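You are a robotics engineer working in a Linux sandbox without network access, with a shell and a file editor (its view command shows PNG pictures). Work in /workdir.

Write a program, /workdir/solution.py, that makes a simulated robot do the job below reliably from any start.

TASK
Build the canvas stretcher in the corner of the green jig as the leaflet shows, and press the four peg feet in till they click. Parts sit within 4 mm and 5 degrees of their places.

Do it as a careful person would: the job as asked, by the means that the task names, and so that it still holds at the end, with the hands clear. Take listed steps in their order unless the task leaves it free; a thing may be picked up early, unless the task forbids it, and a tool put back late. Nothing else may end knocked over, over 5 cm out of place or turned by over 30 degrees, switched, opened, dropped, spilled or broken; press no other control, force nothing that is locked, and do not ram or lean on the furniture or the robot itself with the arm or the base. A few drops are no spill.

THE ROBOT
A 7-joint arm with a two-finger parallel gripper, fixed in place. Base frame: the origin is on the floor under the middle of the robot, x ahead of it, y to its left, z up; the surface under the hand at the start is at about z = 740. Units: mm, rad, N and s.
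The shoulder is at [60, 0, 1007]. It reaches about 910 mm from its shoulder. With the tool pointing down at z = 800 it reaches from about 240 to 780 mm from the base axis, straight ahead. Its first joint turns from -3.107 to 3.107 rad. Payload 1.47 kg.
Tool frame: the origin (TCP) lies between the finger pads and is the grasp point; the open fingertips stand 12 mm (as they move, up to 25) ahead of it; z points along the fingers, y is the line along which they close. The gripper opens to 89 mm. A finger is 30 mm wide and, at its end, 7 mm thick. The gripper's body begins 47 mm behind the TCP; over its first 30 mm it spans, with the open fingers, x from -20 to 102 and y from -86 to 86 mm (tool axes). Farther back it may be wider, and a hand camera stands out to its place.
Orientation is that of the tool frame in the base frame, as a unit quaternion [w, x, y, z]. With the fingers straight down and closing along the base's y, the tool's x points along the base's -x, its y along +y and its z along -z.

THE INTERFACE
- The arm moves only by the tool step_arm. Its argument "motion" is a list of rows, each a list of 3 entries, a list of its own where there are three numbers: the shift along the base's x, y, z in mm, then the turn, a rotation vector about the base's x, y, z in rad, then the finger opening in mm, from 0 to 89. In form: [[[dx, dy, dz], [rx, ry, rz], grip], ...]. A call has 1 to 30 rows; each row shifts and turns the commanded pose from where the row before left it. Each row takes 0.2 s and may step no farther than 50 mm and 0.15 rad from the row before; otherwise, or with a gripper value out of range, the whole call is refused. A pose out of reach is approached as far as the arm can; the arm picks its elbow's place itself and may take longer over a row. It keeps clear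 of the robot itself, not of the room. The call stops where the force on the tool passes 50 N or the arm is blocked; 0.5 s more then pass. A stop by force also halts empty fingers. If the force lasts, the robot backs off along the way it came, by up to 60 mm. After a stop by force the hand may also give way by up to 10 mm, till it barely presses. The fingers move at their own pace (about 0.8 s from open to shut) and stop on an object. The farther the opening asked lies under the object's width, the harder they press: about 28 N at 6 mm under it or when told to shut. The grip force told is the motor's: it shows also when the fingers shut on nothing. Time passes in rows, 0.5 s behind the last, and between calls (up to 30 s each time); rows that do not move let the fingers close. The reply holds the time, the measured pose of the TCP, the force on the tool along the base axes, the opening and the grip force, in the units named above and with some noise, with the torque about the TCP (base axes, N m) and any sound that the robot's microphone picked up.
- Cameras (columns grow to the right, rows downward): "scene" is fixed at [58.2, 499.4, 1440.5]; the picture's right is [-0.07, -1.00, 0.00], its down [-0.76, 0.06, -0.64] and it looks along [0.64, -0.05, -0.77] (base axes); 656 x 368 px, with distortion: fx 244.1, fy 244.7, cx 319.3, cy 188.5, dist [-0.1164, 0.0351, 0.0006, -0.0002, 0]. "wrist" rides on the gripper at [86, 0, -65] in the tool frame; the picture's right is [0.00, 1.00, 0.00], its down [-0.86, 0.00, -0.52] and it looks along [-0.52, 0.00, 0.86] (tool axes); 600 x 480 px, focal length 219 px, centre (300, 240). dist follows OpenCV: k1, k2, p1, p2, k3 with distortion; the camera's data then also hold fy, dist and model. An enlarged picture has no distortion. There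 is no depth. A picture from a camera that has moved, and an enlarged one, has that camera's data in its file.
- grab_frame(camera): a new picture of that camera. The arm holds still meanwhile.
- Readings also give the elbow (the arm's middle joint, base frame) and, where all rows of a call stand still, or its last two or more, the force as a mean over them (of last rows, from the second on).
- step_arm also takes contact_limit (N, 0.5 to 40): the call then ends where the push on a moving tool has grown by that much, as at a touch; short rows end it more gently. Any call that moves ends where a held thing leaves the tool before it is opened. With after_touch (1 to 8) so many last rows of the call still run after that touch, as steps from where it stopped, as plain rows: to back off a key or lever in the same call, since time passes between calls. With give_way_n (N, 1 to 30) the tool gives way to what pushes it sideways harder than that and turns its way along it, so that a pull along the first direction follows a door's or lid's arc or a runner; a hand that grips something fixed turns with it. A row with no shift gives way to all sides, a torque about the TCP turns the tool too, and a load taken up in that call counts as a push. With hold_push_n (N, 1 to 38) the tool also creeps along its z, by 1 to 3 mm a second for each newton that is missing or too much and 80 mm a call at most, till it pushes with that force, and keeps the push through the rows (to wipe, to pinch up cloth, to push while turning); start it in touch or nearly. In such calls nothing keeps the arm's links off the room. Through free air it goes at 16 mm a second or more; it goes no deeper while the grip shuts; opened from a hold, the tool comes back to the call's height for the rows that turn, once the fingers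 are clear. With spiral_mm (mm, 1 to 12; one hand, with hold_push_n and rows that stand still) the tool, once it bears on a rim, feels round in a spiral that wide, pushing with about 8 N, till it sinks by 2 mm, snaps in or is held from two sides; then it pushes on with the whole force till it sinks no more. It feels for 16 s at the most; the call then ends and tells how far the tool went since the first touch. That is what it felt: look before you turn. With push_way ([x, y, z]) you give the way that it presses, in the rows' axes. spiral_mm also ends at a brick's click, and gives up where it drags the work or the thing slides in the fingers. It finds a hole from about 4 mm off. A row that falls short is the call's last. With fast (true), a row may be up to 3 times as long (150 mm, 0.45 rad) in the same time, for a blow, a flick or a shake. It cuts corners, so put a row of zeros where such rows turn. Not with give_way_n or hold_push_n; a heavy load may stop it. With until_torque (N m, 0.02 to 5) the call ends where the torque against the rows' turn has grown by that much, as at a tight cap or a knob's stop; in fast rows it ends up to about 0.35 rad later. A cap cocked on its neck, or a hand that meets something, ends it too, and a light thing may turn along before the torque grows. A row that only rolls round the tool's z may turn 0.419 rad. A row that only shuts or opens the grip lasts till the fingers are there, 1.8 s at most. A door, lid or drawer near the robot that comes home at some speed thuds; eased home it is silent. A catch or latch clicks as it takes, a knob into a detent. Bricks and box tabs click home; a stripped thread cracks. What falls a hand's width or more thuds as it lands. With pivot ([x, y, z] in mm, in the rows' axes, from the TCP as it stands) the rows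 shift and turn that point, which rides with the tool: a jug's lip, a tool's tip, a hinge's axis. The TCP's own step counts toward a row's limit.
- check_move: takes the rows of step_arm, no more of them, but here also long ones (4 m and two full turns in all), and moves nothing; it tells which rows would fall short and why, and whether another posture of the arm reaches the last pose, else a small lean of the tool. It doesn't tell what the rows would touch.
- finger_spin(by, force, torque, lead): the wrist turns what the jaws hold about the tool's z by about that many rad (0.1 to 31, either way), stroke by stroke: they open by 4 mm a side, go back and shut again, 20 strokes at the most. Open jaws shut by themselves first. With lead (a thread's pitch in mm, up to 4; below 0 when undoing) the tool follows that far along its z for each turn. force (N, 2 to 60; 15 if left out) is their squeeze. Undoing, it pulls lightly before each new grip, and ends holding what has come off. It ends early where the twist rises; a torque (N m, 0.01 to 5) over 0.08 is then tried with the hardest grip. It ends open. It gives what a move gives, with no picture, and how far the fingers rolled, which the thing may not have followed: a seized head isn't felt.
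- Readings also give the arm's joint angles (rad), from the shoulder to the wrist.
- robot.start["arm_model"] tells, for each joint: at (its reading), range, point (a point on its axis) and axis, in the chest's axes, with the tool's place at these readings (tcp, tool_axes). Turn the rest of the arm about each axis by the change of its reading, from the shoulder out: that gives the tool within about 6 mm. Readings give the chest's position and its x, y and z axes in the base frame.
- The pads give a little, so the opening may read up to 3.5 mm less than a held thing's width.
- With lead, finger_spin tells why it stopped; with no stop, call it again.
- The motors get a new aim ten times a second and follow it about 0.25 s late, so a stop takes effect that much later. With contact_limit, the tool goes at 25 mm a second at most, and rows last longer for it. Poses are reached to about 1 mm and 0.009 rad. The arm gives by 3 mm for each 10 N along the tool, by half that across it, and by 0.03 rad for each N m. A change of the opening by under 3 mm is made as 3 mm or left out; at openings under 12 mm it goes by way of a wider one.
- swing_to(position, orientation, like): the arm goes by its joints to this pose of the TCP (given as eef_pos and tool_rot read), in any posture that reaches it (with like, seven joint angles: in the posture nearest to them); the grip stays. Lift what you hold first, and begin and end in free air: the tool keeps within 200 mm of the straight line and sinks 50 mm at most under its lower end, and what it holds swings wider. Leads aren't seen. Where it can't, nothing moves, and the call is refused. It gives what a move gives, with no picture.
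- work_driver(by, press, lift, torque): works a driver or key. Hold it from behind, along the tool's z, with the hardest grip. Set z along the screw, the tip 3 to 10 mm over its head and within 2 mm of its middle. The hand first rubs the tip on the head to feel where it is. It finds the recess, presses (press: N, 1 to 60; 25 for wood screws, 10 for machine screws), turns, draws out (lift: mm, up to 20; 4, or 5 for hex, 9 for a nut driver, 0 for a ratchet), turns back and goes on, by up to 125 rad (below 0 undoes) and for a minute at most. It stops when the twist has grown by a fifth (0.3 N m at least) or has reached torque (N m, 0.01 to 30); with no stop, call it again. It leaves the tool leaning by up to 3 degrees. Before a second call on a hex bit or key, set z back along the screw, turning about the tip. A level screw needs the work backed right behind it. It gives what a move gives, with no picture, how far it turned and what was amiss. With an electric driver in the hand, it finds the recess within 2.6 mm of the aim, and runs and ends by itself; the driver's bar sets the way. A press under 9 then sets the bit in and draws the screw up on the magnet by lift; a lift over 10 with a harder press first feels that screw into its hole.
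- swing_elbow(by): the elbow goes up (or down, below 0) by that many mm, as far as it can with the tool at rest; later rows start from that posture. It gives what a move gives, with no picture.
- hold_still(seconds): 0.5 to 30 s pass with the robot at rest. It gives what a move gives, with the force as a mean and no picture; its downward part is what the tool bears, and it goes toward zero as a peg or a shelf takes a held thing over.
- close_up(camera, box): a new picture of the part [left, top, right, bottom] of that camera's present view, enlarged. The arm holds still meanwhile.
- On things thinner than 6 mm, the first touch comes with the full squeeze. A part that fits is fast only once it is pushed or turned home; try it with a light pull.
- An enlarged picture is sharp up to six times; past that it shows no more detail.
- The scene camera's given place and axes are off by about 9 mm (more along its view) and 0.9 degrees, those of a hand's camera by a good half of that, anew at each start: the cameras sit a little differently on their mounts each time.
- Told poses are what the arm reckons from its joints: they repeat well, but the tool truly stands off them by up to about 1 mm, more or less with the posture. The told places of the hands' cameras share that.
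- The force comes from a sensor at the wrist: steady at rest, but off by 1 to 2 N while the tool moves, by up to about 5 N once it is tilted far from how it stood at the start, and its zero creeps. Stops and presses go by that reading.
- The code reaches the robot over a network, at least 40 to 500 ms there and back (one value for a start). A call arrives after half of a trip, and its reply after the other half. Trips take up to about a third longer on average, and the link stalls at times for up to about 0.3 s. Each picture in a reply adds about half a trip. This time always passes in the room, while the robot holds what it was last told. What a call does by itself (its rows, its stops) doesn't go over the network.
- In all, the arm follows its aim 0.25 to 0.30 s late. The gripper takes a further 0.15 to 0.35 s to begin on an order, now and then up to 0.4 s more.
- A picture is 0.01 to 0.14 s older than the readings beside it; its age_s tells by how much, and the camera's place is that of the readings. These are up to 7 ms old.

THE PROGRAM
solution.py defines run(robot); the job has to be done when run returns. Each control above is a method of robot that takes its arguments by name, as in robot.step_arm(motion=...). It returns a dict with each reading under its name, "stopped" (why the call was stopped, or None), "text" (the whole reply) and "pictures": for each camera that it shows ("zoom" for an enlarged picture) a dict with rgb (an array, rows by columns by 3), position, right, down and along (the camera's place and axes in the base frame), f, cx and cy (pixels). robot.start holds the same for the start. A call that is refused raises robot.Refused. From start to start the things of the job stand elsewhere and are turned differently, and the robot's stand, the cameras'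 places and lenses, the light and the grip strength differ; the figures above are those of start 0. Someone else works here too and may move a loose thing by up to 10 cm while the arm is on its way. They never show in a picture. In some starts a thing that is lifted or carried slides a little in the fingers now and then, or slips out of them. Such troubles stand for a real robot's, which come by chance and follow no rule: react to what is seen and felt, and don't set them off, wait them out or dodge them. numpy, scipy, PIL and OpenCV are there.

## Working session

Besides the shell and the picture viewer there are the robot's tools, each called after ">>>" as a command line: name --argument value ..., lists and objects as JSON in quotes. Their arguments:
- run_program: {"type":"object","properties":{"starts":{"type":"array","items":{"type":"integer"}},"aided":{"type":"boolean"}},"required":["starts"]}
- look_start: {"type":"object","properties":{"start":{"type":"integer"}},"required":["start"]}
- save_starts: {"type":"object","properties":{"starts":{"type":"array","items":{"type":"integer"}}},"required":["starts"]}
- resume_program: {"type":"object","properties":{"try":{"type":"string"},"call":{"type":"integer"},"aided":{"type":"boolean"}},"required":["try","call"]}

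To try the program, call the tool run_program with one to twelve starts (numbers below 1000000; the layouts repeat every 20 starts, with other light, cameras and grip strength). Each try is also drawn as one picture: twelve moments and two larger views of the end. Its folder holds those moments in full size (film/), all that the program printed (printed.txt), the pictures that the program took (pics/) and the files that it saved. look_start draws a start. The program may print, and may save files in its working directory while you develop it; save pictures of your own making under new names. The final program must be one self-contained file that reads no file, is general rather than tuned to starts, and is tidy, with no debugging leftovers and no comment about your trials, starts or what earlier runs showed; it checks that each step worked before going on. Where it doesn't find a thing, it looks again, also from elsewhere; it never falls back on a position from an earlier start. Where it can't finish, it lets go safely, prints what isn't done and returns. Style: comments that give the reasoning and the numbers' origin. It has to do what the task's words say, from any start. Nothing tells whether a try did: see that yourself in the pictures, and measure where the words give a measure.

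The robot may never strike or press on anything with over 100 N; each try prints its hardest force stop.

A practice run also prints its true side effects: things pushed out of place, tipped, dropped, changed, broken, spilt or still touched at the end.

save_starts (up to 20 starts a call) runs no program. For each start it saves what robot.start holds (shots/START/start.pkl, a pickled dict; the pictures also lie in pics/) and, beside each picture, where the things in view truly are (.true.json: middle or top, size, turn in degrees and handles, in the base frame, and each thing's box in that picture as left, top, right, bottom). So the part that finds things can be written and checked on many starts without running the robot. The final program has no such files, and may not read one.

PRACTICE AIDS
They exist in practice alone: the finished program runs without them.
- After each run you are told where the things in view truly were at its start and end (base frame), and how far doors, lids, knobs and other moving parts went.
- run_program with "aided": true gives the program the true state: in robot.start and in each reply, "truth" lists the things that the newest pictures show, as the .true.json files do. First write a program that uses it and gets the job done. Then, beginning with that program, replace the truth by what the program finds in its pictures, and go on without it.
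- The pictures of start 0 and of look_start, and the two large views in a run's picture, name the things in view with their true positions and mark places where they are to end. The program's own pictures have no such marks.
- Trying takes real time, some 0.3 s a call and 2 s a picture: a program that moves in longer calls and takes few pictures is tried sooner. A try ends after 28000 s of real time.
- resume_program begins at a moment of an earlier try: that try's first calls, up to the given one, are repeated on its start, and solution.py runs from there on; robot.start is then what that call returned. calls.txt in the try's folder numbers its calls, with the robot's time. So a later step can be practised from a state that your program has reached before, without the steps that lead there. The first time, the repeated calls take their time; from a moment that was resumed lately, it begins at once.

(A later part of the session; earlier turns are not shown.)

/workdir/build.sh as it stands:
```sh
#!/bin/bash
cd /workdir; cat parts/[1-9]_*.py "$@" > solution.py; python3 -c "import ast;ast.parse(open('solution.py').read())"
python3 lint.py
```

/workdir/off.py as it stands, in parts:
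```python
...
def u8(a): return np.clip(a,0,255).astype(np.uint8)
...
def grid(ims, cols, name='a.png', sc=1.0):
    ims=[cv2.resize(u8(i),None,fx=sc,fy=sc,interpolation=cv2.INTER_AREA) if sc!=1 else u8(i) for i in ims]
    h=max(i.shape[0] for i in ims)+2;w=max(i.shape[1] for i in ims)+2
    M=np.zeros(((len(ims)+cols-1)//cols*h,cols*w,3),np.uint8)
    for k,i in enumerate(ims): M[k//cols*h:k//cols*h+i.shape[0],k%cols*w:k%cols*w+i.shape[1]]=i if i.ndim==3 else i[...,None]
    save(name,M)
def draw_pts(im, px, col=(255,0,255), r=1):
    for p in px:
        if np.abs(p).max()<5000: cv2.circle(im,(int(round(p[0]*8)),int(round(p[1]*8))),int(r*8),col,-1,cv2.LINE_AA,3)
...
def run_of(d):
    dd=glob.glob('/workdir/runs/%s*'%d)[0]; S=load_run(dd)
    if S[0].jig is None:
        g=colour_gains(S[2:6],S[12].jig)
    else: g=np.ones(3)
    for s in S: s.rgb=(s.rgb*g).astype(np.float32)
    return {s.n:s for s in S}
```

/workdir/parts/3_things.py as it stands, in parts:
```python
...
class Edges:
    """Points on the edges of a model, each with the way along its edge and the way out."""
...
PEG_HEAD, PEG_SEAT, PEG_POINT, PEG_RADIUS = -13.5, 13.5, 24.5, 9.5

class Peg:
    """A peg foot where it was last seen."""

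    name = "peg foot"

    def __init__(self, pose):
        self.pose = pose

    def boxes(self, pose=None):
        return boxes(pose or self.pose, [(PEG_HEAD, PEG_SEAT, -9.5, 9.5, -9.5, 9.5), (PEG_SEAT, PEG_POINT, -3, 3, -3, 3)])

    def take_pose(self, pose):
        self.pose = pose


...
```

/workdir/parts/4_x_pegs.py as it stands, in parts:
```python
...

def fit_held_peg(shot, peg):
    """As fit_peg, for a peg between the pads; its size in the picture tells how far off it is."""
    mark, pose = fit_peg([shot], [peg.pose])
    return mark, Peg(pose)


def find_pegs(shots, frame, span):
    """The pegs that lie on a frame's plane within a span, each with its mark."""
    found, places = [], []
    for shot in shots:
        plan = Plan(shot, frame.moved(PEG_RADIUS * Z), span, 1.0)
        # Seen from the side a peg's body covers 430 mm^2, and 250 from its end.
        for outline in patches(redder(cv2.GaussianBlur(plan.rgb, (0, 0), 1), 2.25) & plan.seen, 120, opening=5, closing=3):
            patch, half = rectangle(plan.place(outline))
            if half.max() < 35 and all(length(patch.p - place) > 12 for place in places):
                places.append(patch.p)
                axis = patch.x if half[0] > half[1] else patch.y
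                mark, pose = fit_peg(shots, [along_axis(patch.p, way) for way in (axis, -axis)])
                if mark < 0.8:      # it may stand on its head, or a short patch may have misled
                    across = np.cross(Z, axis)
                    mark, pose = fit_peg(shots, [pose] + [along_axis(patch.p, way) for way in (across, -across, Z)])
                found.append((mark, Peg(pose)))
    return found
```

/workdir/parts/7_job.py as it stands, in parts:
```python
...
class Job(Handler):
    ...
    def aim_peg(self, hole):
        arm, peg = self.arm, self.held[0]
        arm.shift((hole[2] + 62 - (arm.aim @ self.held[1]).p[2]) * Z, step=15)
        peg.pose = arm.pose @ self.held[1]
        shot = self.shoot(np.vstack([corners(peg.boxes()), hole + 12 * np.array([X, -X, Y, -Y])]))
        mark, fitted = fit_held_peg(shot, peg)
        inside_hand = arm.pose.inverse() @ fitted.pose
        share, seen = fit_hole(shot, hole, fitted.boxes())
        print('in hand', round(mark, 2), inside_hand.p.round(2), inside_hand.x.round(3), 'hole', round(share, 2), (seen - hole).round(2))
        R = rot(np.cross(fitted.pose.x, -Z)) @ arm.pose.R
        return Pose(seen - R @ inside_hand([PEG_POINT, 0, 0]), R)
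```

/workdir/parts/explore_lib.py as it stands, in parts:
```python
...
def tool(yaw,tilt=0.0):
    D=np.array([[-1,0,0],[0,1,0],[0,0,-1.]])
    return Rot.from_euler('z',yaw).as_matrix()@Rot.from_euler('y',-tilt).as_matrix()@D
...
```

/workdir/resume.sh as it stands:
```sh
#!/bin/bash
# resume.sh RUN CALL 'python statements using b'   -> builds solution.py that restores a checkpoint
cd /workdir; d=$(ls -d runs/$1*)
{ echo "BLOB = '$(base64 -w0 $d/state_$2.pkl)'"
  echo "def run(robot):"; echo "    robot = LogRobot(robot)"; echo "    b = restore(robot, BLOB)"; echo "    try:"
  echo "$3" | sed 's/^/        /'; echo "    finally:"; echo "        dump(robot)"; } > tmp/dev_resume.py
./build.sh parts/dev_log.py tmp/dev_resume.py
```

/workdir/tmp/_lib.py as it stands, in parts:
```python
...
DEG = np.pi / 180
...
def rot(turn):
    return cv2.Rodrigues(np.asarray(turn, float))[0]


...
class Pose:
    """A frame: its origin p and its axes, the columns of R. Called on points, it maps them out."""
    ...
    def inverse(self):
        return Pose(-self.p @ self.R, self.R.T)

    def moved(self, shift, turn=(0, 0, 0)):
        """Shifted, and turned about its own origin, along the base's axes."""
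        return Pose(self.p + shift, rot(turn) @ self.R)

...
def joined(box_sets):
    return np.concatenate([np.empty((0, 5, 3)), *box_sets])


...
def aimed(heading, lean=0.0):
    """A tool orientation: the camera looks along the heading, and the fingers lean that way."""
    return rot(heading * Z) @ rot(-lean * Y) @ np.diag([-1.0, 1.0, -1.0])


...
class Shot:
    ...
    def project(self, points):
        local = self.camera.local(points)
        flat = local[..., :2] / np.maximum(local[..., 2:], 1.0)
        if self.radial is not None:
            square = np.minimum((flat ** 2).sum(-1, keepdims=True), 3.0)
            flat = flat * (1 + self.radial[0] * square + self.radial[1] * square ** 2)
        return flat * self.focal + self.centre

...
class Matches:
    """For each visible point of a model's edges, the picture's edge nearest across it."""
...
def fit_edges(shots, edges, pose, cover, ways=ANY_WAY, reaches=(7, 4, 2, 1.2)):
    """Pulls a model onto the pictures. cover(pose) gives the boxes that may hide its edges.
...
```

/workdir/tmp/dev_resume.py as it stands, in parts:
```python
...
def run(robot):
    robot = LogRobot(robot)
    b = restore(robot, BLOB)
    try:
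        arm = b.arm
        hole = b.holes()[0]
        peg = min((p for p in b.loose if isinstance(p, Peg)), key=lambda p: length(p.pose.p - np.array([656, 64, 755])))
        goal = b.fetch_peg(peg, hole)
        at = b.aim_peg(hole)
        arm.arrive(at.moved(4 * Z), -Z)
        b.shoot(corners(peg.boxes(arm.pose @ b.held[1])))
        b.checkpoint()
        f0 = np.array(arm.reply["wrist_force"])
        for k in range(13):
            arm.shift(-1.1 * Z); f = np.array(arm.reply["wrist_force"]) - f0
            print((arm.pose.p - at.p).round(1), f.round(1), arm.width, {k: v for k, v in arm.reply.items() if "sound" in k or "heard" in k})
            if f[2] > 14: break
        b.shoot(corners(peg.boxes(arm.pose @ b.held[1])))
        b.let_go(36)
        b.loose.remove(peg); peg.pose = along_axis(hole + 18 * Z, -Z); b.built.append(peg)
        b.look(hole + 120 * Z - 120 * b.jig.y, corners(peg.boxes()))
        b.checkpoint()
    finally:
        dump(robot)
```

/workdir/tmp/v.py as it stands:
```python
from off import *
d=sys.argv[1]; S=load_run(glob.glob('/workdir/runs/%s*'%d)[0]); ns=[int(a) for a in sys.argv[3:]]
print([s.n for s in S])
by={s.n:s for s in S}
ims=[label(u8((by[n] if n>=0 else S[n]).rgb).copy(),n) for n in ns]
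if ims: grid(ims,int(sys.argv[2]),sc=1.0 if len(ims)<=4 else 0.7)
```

>>> resume_program --try "runs/015_start0" --call 251

```text
start 0: the program crashed; ended at 407 s after 6 calls; force stops 0; side effects: none; picture: runs/016_start0/film.png
truly, at the start (base frame, mm): long bar middle [172.0, 597.0, 755.0], turned -131.0 degrees; long bar middle [271.0, 517.0, 755.0], turned -131.0 degrees; cross brace middle [207.0, 541.0, 755.0], turned -131.0 degrees; short bar middle [582.0, 209.0, 755.0], turned -135.0 degrees; short bar middle [553.0, 92.0, 755.0], turned -128.0 degrees; peg foot middle [559.0, -9.0, 749.0], turned 0.0 degrees; peg foot middle [654.0, 60.0, 755.0], turned 54.0 degrees; peg foot middle [716.0, 296.0, 749.0], turned -76.0 degrees; peg foot middle [771.0, 242.0, 749.0], turned -43.0 degrees; corner jig middle [421.0, 364.0, 754.0], turned -45.0 degrees; short bar board middle [626.0, 159.0, 749.0], turned -45.0 degrees
truly, at the end (base frame, mm): long bar middle [172.0, 597.0, 755.0], turned -131.0 degrees; long bar middle [493.0, 438.0, 769.0], turned -45.0 degrees; cross brace middle [552.0, 55.0, 755.0], turned -137.0 degrees; short bar middle [355.0, 458.0, 769.0], turned -135.0 degrees; short bar middle [556.0, 256.0, 769.0], turned 78.0 degrees; peg foot middle [559.0, -9.0, 749.0], turned 0.0 degrees; peg foot middle [653.0, 60.0, 755.0], turned 127.0 degrees; peg foot middle [716.0, 296.0, 749.0], turned -76.0 degrees; peg foot middle [771.0, 242.0, 749.0], turned -43.0 degrees; short bar board middle [626.0, 159.0, 749.0], turned -45.0 degrees; red painting t-shirt middle [909.0, 90.0, 775.0], its own corners (two of the hem, then the upper outer ends) [[884.0, 30.0, 741.0], [886.0, 99.0, 741.0], [991.0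, 157.0, 741.0], [954.0, 80.0, 741.0]], the middle of its top edge [935.0, 86.0, 817.0], 17% lying open
Traceback (most recent call last):
  File "solution.py", line 1730, in run
    goal = b.fetch_peg(peg, hole)
  File "solution.py", line 1630, in fetch_peg
    grip, posture, goal = self.choose_grip(peg, peg_grips([0], (22, 26, 18, 32)), self.peg_goals(hole))
                          ~~~~~~~~~~~~~~~~^^^^^^^^^^^^^^^^^^^^^^^^^^^^^^^^^^^^^^^^^^^^^^^^^^^^^^^^^^^^^
  File "solution.py", line 1405, in choose_grip
    raise NoWay(f"no way to take the {part.name}")
<run_path>.NoWay: no way to take the peg foot
```

```bash
cd /workdir && head -3 runs/015_start0/calls.txt; tail -2 runs/015_start0/calls.txt
```

```text
1 3.8 s swing_to
2 4.0 s grab_frame
3 4.5 s check_move
345 542.1 s close_up
346 543.4 s hold_still
```

View /workdir/runs/016_start0/film.png

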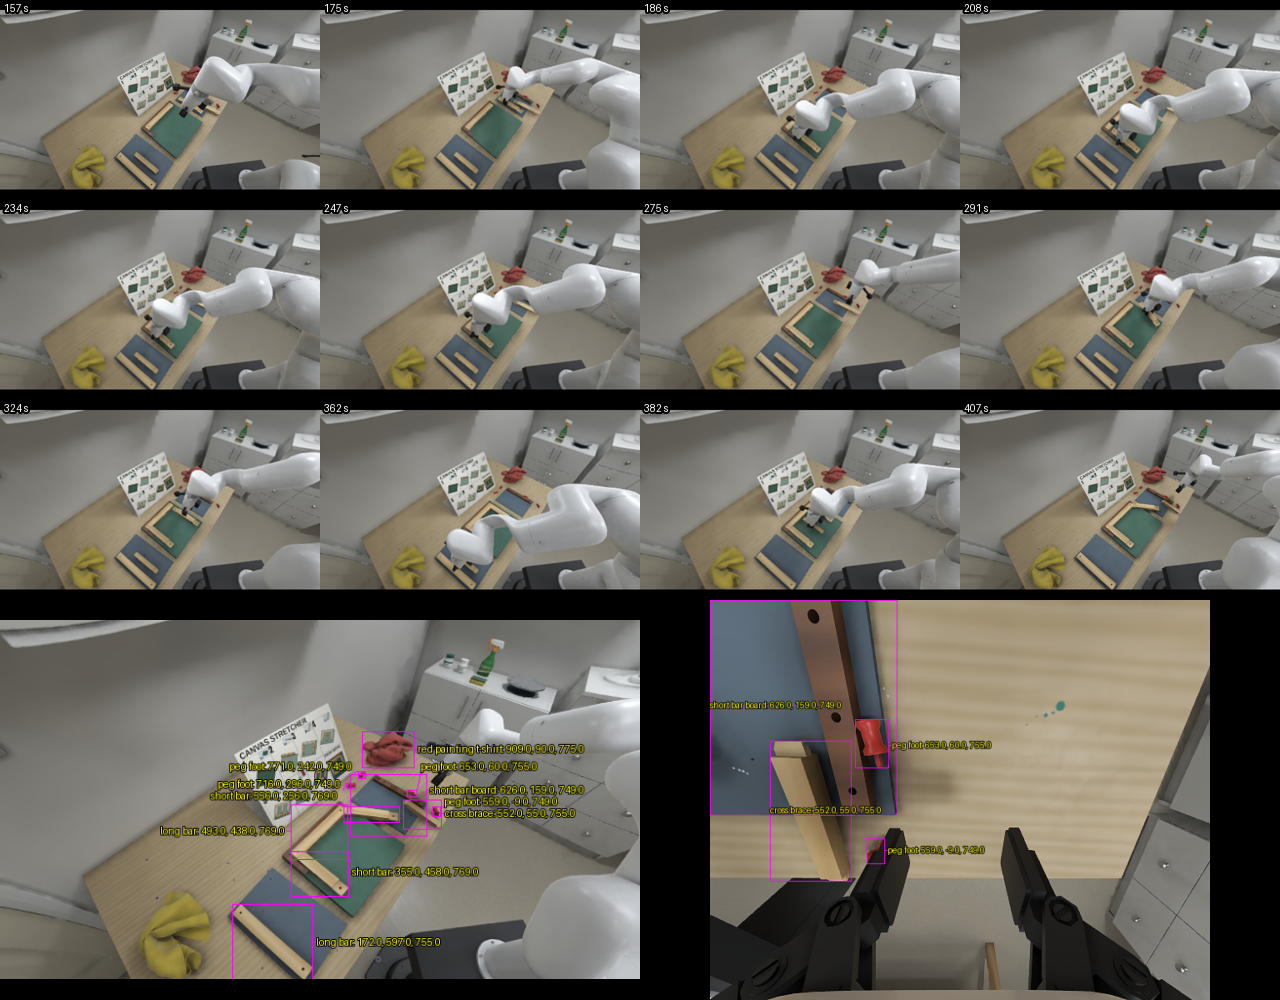

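```bash
cd /workdir && for n in 60 95 96 110 160 200 230 250 251; do echo "$(sed -n ${n}p runs/015_start0/calls.txt) | $(sed -n ${n}p runs/016_start0/calls.txt)"; done; ls runs/016_start0; cat runs/016_start0/log.txt | cut -c1-160
```

```text
60 99.3 s close_up | 60 99.3 s close_up
95 157.9 s hold_still | 95 157.9 s hold_still
96 160.7 s swing_to | 96 160.7 s swing_to
110 181.4 s step_arm | 110 181.4 s step_arm
160 260.4 s check_move | 160 260.4 s check_move
200 321.4 s close_up | 200 321.4 s close_up
230 368.8 s step_arm | 230 368.8 s step_arm
250 398.8 s step_arm | 250 398.8 s step_arm
251 400.6 s step_arm | 251 400.6 s step_arm
calls.txt
film
film.png
log.txt
pics
printed.txt
shots.pkl
solution.py
347 403s swing_to  -> [547.7, 53.6, 850.5] F [-0.3, 0.1, 0.1] w 24.1 q [ 0.1  0.2 -0.1  2.3  0.2  0.6 -0.9]  
348 404s step_arm n1 d[ 0.7  0.2 -9. ] w0.00 g58  -> [549.1, 53.7, 841.6] F [-0.4, 0.1, 0.6] w 58.1 q   
349 close_up {'camera': 'wrist', 'box': [326, 72, 485, 199]}
351 406s step_arm n4 d[112.6 -83.2   0. ] w0.00 g58  -> [661.4, -28.7, 841.3] F [-0.7, 0.2, 0.6] w 58.1 q   
352 close_up {'camera': 'wrist', 'box': [117, 115, 258, 228]}
```

```bash
cd /workdir && sed -i 's/np.array(\[656, 64, 755\])/np.array([564, -9, 749])/' tmp/dev_resume.py && ./build.sh parts/dev_log.py tmp/dev_resume.py
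```

```text
(no output)
```

>>> resume_program --try "runs/015_start0" --call 346

```text
start 0: the program ran to its end; ended at 605 s after 47 calls; force stops 0; side effects: none; picture: runs/017_start0/film.png
truly, at the start (base frame, mm): long bar middle [172.0, 597.0, 755.0], turned -131.0 degrees; long bar middle [271.0, 517.0, 755.0], turned -131.0 degrees; cross brace middle [207.0, 541.0, 755.0], turned -131.0 degrees; short bar middle [582.0, 209.0, 755.0], turned -135.0 degrees; short bar middle [553.0, 92.0, 755.0], turned -128.0 degrees; peg foot middle [559.0, -9.0, 749.0], turned 0.0 degrees; peg foot middle [654.0, 60.0, 755.0], turned 54.0 degrees; peg foot middle [716.0, 296.0, 749.0], turned -76.0 degrees; peg foot middle [771.0, 242.0, 749.0], turned -43.0 degrees; corner jig middle [421.0, 364.0, 754.0], turned -45.0 degrees; short bar board middle [626.0, 159.0, 749.0], turned -45.0 degrees
truly, at the end (base frame, mm): long bar middle [373.0, 321.0, 769.0], turned 135.0 degrees; long bar middle [492.0, 441.0, 769.0], turned -45.0 degrees; cross brace middle [432.0, 381.0, 769.0], turned -135.0 degrees; short bar middle [355.0, 459.0, 769.0], turned -135.0 degrees; short bar middle [510.0, 303.0, 769.0], turned 45.0 degrees; peg foot middle [345.0, 532.0, 749.0], turned -108.0 degrees; peg foot middle [653.0, 60.0, 755.0], turned 127.0 degrees; peg foot middle [716.0, 296.0, 749.0], turned -76.0 degrees; peg foot middle [771.0, 242.0, 749.0], turned -43.0 degrees; long bar board middle [220.0, 556.0, 743.0], turned -41.0 degrees; corner jig middle [421.0, 364.0, 754.0], turned -45.0 degrees; yellow towel middle [176.0, 864.0, 762.0], its own corners [[105.0, 855.0, 741.0], [138.0, 769.0, 768.0], [175.0, 768.0, 741.0],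 [319.0, 918.0, 743.0]], 28% lying open; stretcher leaflet middle [724.0, 499.0, 873.0], turned -47.0 degrees
peg [564.7  -8.6 749.1] [-1.   -0.01  0.03] lean 22 41.0 goal [-0.87 -0.5   0.  ] 0.9
width 18.7 z 769.9 held [ 1.36  0.   22.14] [-0.927  0.     0.375]
in hand 0.38 [-11.39  -0.77  35.39] [-0.998 -0.028  0.064] hole 1.0 [ 0.54 -0.09  0.  ]
checkpoint 372
[0.7 0.2 2. ] [-0.2  0.1 -0.1] 18.7 {}
[0.8 0.  1. ] [-0.3  0.1  0.2] 18.7 {}
[0.5 0.2 0. ] [-0.2  0.  -0.1] 18.7 {}
[ 0.9  0.1 -1. ] [0.1 0.1 0. ] 18.7 {}
[ 0.6  0.2 -2. ] [-0.1  0.1 -0.2] 18.7 {}
[ 0.8  0.2 -3. ] [-0.3  0.3 -0.1] 18.4 {}
[-0.5  0.5 -4.1] [-0.1  0.1 -0.1] 18.4 {}
[-0.1  0.4 -5.1] [-0.1  0.1 -0.3] 18.4 {}
[-0.1  0.5 -6.6] [-0.1  0.   0. ] 18.4 {}
[-0.2  0.2 -7.4] [-0.2  0.   0. ] 18.4 {}
[ 0.   0.4 -8.2] [-0.1  0.1 -0.1] 18.4 {}
[ -0.3   0.5 -10.6] [-0.2  0.1 -0.2] 18.4 {}
[  0.    0.3 -11.6] [-0.2  0.  -0.4] 18.4 {}
checkpoint 393
```

```bash
cd /workdir; ./py tmp/v.py 017 3 -6 -5 -4 -3 -2 -1; sed -n 5,24p runs/017_start0/log.txt | cut -c1-150
```

```text
[349, 353, 358, 368, 371, 386, 392]
352 551s step_arm n1 d[ -0.2  -0.4 -26.5] w0.01 g58  -> [519.4, -121.2, 823.6] F [-0.8, 0.1, 0.8] w 58.5 q   
353 close_up {'camera': 'wrist', 'box': [138, 41, 295, 167]}
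354 554s step_arm n1 d[0. 0. 0.] w0.00 g41  -> [519.2, -121.2, 823.8] F [-0.6, 0.3, 0.7] w 41.1 q   
355 555s step_arm n1 d[ 0.   0.  26.4] w0.00 g41  -> [518.6, -121.3, 849.5] F [-0.8, 0.4, 0.8] w 41.1 q   
356 558s swing_to  -> [571.2, -8.0, 850.2] F [-0.4, -0.2, -0.5] w 41.1 q [-0.   0.6  0.   1.5 -0.   1.4 -0. ]  
357 559s step_arm n1 d[  0.5  -0.6 -35.2] w0.00 g41  -> [572.0, -8.8, 814.5] F [-0.5, -0.3, -1.0] w 41.1 q   
358 close_up {'camera': 'wrist', 'box': [244, 182, 344, 262]}
359 561s step_arm n4 d[ -0.8  -0.7 -10.1] w0.01 g41  -> [571.6, -10.0, 804.7] F [-0.2, -0.3, -0.5] w 41.1 q   
360 562s step_arm n4 d[-0.7  0.7 -3. ] w0.00 g41  -> [571.1, -8.6, 801.5] F [-0.3, -0.4, -0.5] w 41.1 q   
361 565s step_arm n10 d[  0.   0. -28.] w0.00 g41 {'contact_limit': 4.0} -> [570.5, -8.9, 773.4] F [-0.4, -0.2, -0.3] w 41.1 q   
362 568s step_arm n14 d[ 0.  0. -8.] w0.00 g41 {'contact_limit': 2.5} -> [571.0, -9.1, 768.9] F [-0.5, -0.2, -0.1] w 41.1 q  {'stopped in row 10': "th
363 569s step_arm n1 d[0. 0. 0.] w0.00 g0  -> [571.4, -8.8, 769.9] F [-0.1, 0.1, 2.1] w 18.7 q   
365 576s step_arm n30 d[-153.9  457.    59.9] w1.38 g0  -> [417.0, 448.4, 828.9] F [-0.7, 1.6, 1.1] w 18.7 q   
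366 578s step_arm n4 d[-23.2  76.8  -4.6] w0.23 g0  -> [393.8, 524.7, 824.3] F [-1.1, 2.2, 0.5] w 18.7 q   
367 579s step_arm n2 d[ 0.  0. 23.] w0.00 g0  -> [393.3, 524.5, 846.2] F [-1.2, 2.0, 0.9] w 18.7 q   
368 close_up {'camera': 'wrist', 'box': [235, 255, 350, 347]}
369 581s step_arm n6 d[-12.4   3.1 -23.7] w0.32 g0  -> [380.9, 527.6, 822.9] F [-1.6, 2.4, 0.8] w 18.7 q   
370 583s step_arm n4 d[ 0.5 -0.  -3. ] w0.01 g0  -> [382.2, 527.7, 819.6] F [-1.4, 2.5, 0.8] w 18.7 q   
371 close_up {'camera': 'wrist', 'box': [243, 250, 343, 330]}
372 584s hold_still {'seconds': 0.5} -> [382.0, 527.7, 819.7] F [-1.6, 2.4, 0.7] w 18.7 q   
```

View /workdir/tmp/a.png

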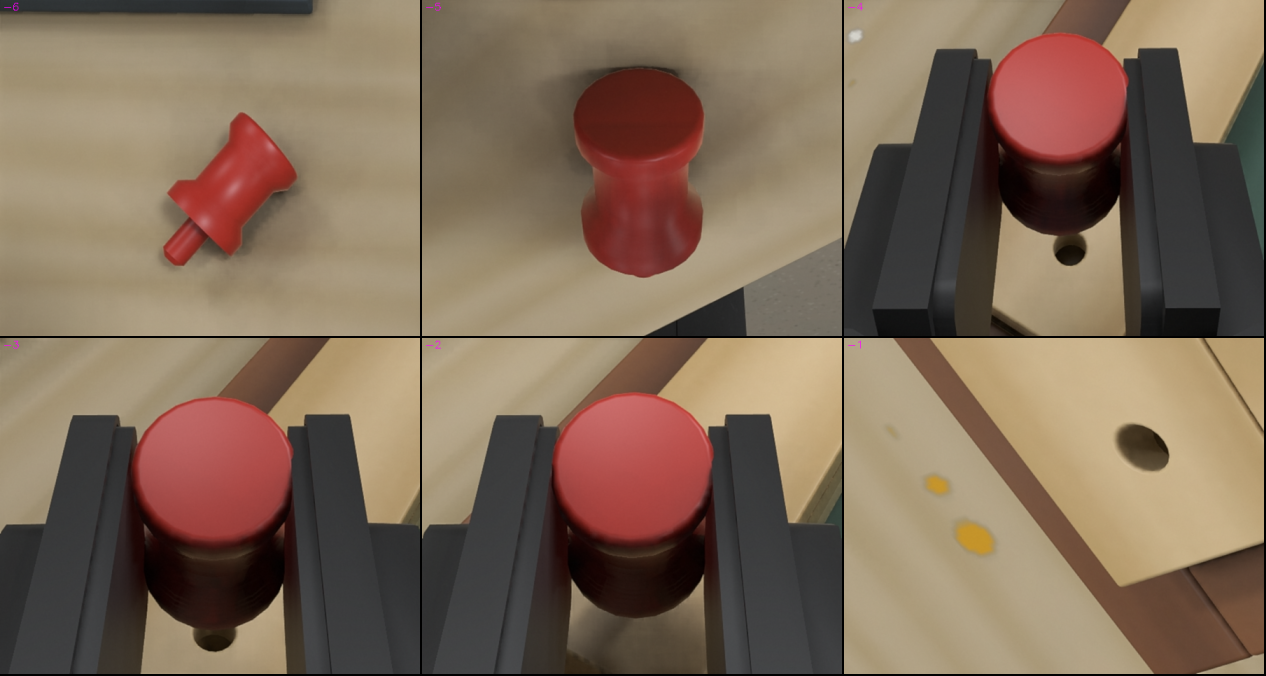

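```bash
cd /workdir && python3 - <<'EOF'
def sub(p, old, new, count=1):
    s=open(p).read(); assert old in s, (p, old); open(p,'w').write(s.replace(old,new,count))
sub('parts/3_things.py','''class Peg:
''','''def peg_arc(x, radius, degrees, colour, group):
    """Rows for Edges on a circle round a peg; the angles count from its z."""
    ways = [rot(angle * DEG * X) @ Z for angle in degrees]
    return np.array([[*(x * X + radius * way), *np.cross(X, way), *way, *colour, group] for way in ways])


# Between the pads a peg is seen from behind its head, with its z towards the camera. The head's
# rim is red; the flange lies in the pads' shade, so it is known by being darker than what is behind.
HELD_PEG_EDGES = Edges(peg_arc(-13.1, 8.95, range(75, 286, 6), (1.0, -1.4, 0.0), 0),
                       peg_arc(PEG_SEAT, PEG_RADIUS, range(-48, 49, 4), (0.0, -1.0, 0.0), 1))


class Peg:
''')
s=open('parts/4_x_pegs.py').read()
old=s[s.index("def fit_held_peg("):s.index("def find_pegs(")]
new='''def fit_held_peg(shot, peg):
    """A peg between the pads and its mark. The size of its head tells how far off it is."""
    shot.hand = joined([])      # the edges are chosen to lie clear of the pads
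    pose, shares = fit_edges([shot], HELD_PEG_EDGES, peg.pose, lambda _: shot.hand, reaches=(7, 4, 2, 1, 0.5))
    return min(shares.get(group, 0.0) for group in (0, 1)), Peg(pose)


'''
open('parts/4_x_pegs.py','w').write(s.replace(old,new))
EOF
cat >> off.py <<'EOF'
def show_edges(s, edges, pose, reach=0.5, k=1.0):
    m=Matches(s,edges,pose,reach,joined([])); im=u8(s.rgb**.7*255**.3).copy()
    draw_pts(im,s.project(pose(m.edges.points)),(0,0,255),1.2); draw_pts(im,m.pixels[m.contrast>.045],(0,255,0),1.2); draw_pts(im,m.pixels[m.contrast<=.045],(255,255,0),1.2)
    return im
EOF
cat > tmp/t13.py <<'EOF'
from off import *
by=run_of('017'); ims=[]
nom=Pose([1.36,0,22.14],aimed(0,22*DEG).T)
for n in (368,371,386):
    s=by[n]
    for d,t in (((0,0,0),0),((4,0,0),0),((-4,0,3),0),((0,0,-5),0),((0,0,0),12),((0,0,0),-12),((3,0,-3),-20)):
        m,f=fit_held_peg(s,Peg(s.tool@nom.moved(np.array(d),t*DEG*Y))); h=s.tool.inverse()@f.pose
        print(n,d,t,round(m,2),h.p.round(2),h.x.round(3),'tip',h([24.5,0,0]).round(2))
        if not any(d) and not t: ims.append(show_edges(s,HELD_PEG_EDGES,f.pose))
print(nom([24.5,0,0]).round(2))
grid(ims,3,sc=.8)
EOF
./py tmp/t13.py
```

```text
368 (0, 0, 0) 0 1.0 [ 0.82 -0.41 21.36] [-0.929 -0.023  0.369] tip [-21.94  -0.96  30.4 ]
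368 (4, 0, 0) 0 1.0 [ 0.97 -0.4  21.2 ] [-0.928 -0.023  0.372] tip [-21.76  -0.96  30.32]
368 (-4, 0, 3) 0 1.0 [ 0.81 -0.41 21.37] [-0.929 -0.023  0.369] tip [-21.96  -0.97  30.41]
368 (0, 0, -5) 0 1.0 [ 0.87 -0.41 21.31] [-0.929 -0.023  0.37 ] tip [-21.88  -0.97  30.38]
368 (0, 0, 0) 12 1.0 [ 1.05 -0.39 21.11] [-0.927 -0.024  0.374] tip [-21.67  -0.98  30.27]
368 (0, 0, 0) -12 1.0 [ 1.05 -0.39 21.11] [-0.927 -0.023  0.374] tip [-21.66  -0.96  30.27]
368 (3, 0, -3) -20 1.0 [ 0.83 -0.41 21.35] [-0.929 -0.023  0.369] tip [-21.93  -0.97  30.4 ]
371 (0, 0, 0) 0 1.0 [ 1.26 -0.07 21.78] [-0.929 -0.02   0.369] tip [-21.51  -0.57  30.82]
371 (4, 0, 0) 0 1.0 [ 1.36 -0.06 21.66] [-0.928 -0.021  0.372] tip [-21.37  -0.56  30.77]
371 (-4, 0, 3) 0 1.0 [ 1.23 -0.07 21.8 ] [-0.929 -0.021  0.369] tip [-21.54  -0.57  30.84]
371 (0, 0, -5) 0 1.0 [ 1.41 -0.06 21.61] [-0.928 -0.022  0.373] tip [-21.31  -0.6   30.74]
371 (0, 0, 0) 12 1.0 [ 1.34 -0.07 21.69] [-0.928 -0.022  0.371] tip [-21.4   -0.6   30.79]
371 (0, 0, 0) -12 1.0 [ 1.76 -0.03 21.24] [-0.925 -0.022  0.38 ] tip [-20.9   -0.57  30.54]
371 (3, 0, -3) -20 1.0 [ 1.930e+00 -2.000e-02  2.105e+01] [-0.923 -0.022  0.383] tip [-20.69  -0.56  30.45]
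386 (0, 0, 0) 0 1.0 [ 2.05 -0.12 21.88] [-0.906 -0.008  0.423] tip [-20.15  -0.32  32.24]
386 (4, 0, 0) 0 1.0 [ 2.12 -0.12 21.8 ] [-0.906 -0.008  0.424] tip [-20.06  -0.31  32.2 ]
386 (-4, 0, 3) 0 1.0 [ 2.08 -0.12 21.84] [-0.906 -0.008  0.424] tip [-20.11  -0.32  32.22]
386 (0, 0, -5) 0 1.0 [ 2.12 -0.12 21.81] [-0.906 -0.008  0.424] tip [-20.07  -0.31  32.2 ]
386 (0, 0, 0) 12 1.0 [ 1.87 -0.14 22.08] [-0.908 -0.007  0.42 ] tip [-20.37  -0.31  32.36]
386 (0, 0, 0) -12 1.0 [ 2.12 -0.12 21.81] [-0.906 -0.008  0.424] tip [-20.07  -0.31  32.2 ]
386 (3, 0, -3) -20 1.0 [ 1.95 -0.13 21.99] [-0.907 -0.007  0.421] tip [-20.27  -0.31  32.3 ]
[-21.36   0.    31.32]
```

View /workdir/tmp/a.png

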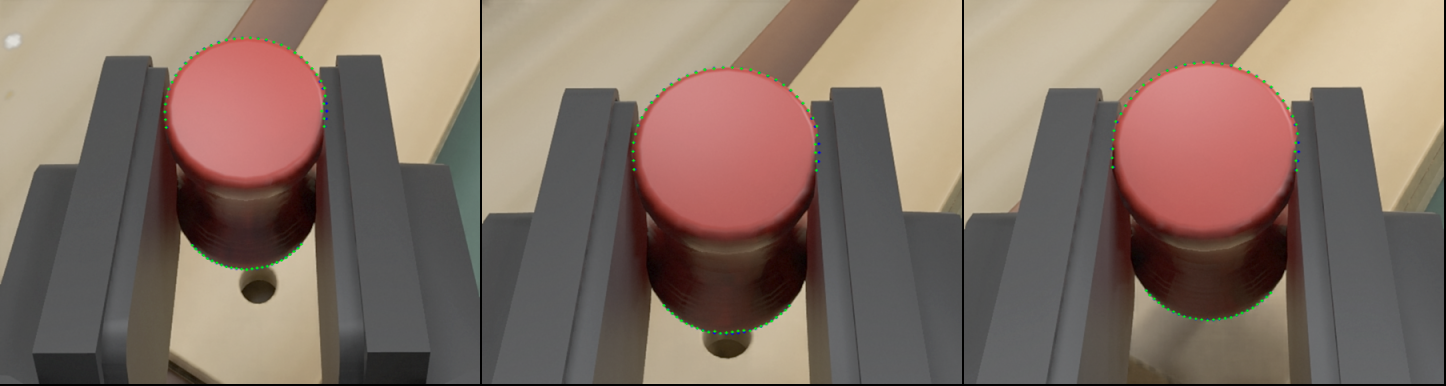

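```bash
cd /workdir && python3 - <<'EOF'
def sub(p, old, new, count=1):
    s=open(p).read(); assert old in s, (p, old); open(p,'w').write(s.replace(old,new,count))
sub('parts/7_job.py',"        R = rot(np.cross(fitted.pose.x, -Z)) @ arm.pose.R\n","        self.held = peg, inside_hand\n        R = rot(np.cross(fitted.pose.x, -Z)) @ arm.pose.R\n")
EOF
./resume.sh 017 372 'arm = b.arm
hole = b.holes()[0]; peg = b.held[0]
arm.shift(25 * Z)
nom = b.held[1]; p = arm.aim @ nom
R = rot(turn_between(np.eye(3), along_axis([0,0,0], X).R) * 0 + unit(np.cross(p.x, -Z)) * np.arccos(-p.x[2])) @ arm.aim.R
arm.move(Pose(hole + 62 * Z - R @ nom.p, R))
at = b.aim_peg(hole)
arm.arrive(at.moved(4 * Z), -Z)
b.checkpoint()
f0 = np.array(arm.reply["wrist_force"])
def extra(): return {a: v for a, v in arm.reply.items() if a not in ("text", "time", "eef_pos", "tool_rot", "wrist_force", "wrist_torque", "width", "grip_force", "joint angles", "elbow", "chest position", "chest axes", "pictures", "mean force", "stopped", "stops so far") and not a.startswith("joints")}
for k in range(16):
    arm.shift(-1.1 * Z); f = np.array(arm.reply["wrist_force"]) - f0
    print((arm.pose.p - at.p).round(1), f.round(1), arm.width, extra() or "")
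    if f[2] > 9: break
b.shoot(corners(peg.boxes(arm.pose @ b.held[1])))
b.let_go(36)
b.loose.remove(peg); peg.pose = along_axis(hole + 18 * Z, -Z); b.built.append(peg)
b.look(hole + 90 * Z - 140 * b.jig.y, corners(peg.boxes()))
b.checkpoint()
arm.grip(0)
over = Pose(hole + (50 + tip(0)) * Z, aimed(bearing(-b.jig.y)))
b.built.remove(peg); b.travel(over); b.built.append(peg)
arm.shift(-30 * Z, step=1, touch=2.5); f0 = np.array(arm.reply["wrist_force"]); print("touch", (arm.pose.p[2] - tip(0) - hole[2]).round(1))
for k in range(24):
    arm.shift(-1.1 * Z); f = np.array(arm.reply["wrist_force"]) - f0
    print((arm.pose.p[2] - tip(0) - hole[2]).round(1), f.round(1), extra() or "", end="; ")
    if f[2] > 40: break
arm.shift(50 * Z); arm.grip(60)
b.look(hole + 90 * Z - 140 * b.jig.y, corners(peg.boxes()))'
```

```text
(no output)
```

>>> resume_program --try "runs/017_start0" --call 372

```text
start 0: the program ran to its end; ended at 661 s after 63 calls; force stops 0; side effects: none; picture: runs/018_start0/film.png
truly, at the start (base frame, mm): long bar middle [172.0, 597.0, 755.0], turned -131.0 degrees; long bar middle [271.0, 517.0, 755.0], turned -131.0 degrees; cross brace middle [207.0, 541.0, 755.0], turned -131.0 degrees; short bar middle [582.0, 209.0, 755.0], turned -135.0 degrees; short bar middle [553.0, 92.0, 755.0], turned -128.0 degrees; peg foot middle [559.0, -9.0, 749.0], turned 0.0 degrees; peg foot middle [654.0, 60.0, 755.0], turned 54.0 degrees; peg foot middle [716.0, 296.0, 749.0], turned -76.0 degrees; peg foot middle [771.0, 242.0, 749.0], turned -43.0 degrees; corner jig middle [421.0, 364.0, 754.0], turned -45.0 degrees; short bar board middle [626.0, 159.0, 749.0], turned -45.0 degrees
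truly, at the end (base frame, mm): long bar middle [373.0, 321.0, 769.0], turned 135.0 degrees; long bar middle [491.0, 441.0, 769.0], turned -45.0 degrees; cross brace middle [432.0, 381.0, 769.0], turned -135.0 degrees; short bar middle [354.0, 459.0, 769.0], turned -135.0 degrees; short bar middle [510.0, 303.0, 769.0], turned 45.0 degrees; peg foot middle [414.0, 519.0, 785.0], turned 167.0 degrees; peg foot middle [653.0, 60.0, 755.0], turned 127.0 degrees; peg foot middle [716.0, 296.0, 749.0], turned -76.0 degrees; peg foot middle [771.0, 242.0, 749.0], turned -43.0 degrees; corner jig middle [421.0, 364.0, 754.0], turned -45.0 degrees; long bar board middle [220.0, 556.0, 743.0], turned -41.0 degrees; stretcher leaflet middle [724.0, 499.0, 873.0], turned -47.0 degrees; short bar board middle [626.0, 159.0, 749.0], turned -45.0 degrees
in hand 1.0 [ 0.64  0.05 21.82] [-0.928 -0.019  0.373] hole 1.0 [ 0.58 -0.28  0.  ]
checkpoint 379
[-0.1 -0.7  1.8] [-0.4 -0.2  0.2] 18.7 
[ 0.  -0.4  1.1] [ 0.  -0.1  0.4] 18.7 
[-0.1 -0.6 -0.1] [-0.1  0.   0. ] 18.7 
[ 0.  -0.5 -1.1] [-0.2 -0.1  0. ] 18.7 
[ 0.1 -0.3 -2. ] [-0.1 -0.2  0.2] 18.7 
[ 0.  -0.3 -3.6] [-0.2  0.   0.1] 18.7 
[ 0.  -0.4 -3.9] [-0.2 -0.1  0.1] 18.7 
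[-0.1 -0.3 -5.1] [-0.1 -0.1  0.1] 18.7 
[ 0.1 -0.4 -7.3] [-0.1  0.2 -0.3] 18.7 
[ 0.1 -0.3 -7.8] [-0.4 -0.5  0.8] 18.7 
[ 0.1 -0.3 -7.9] [-0.7 -0.6  2.6] 18.7 
[ 0.  -0.3 -8. ] [-0.9 -1.6  4.4] 18.7 
[ 0.2 -0.1 -8. ] [-1.1 -1.6  5.7] 18.7 
[ 0.4  0.2 -8.1] [-1.5 -2.   7.3] 18.7 
[ 0.3  0.3 -8.3] [-2.5 -3.4  9.2] 18.7 
checkpoint 402
touch 27.8
27.7 [-0.1 -0.1  1.1] ; 27.7 [ 0.5 -0.5  2.8] ; 27.6 [-0.7 -1.   4.4] ; 27.6 [ 0.1 -0.4  5.1] ; 27.6 [-0.3 -1.3  6.5] ; 27.4 [-1.1 -3.1  8.4] ; 27.4 [-1.  -2.6  9.4] ; 27.4 [-1.5 -3.2 10.9] ; 27.3 [-2.2 -4.3 13.5] ; 27.3 [-2.8 -5.  15.2] ; 27.3 [-3.1 -5.7 17. ] ; 27.3 [-3.5 -6.3 18.5] ; 27.2 [-3.6 -5.7 19.3] ; 27.2 [-3.9 -6.1 20.6] ; 27.2 [-3.9 -6.3 21.9] ; 26.3 [-5.4 -8.7 23.4] {'heard': 'snap'}; 26.3 [-5.8 -9.6 24.7] ; 26.3 [ -6.1 -10.3  26.2] ; 26.2 [ -6.5 -10.8  27.6] ; 26.2 [ -7.4 -12.1  30.6] ; 26.2 [ -7.9 -13.1  32.2] ; 26.2 [ -8.3 -13.7  33.6] ; 26.2 [ -8.9 -14.4  35.3] ; 26.2 [ -8.8 -13.6  35.9] ;
```

```bash
cd /workdir
./py tmp/v.py 018 2 -4 -3 -2 -1
```

```text
[376, 395, 401, 435]
```

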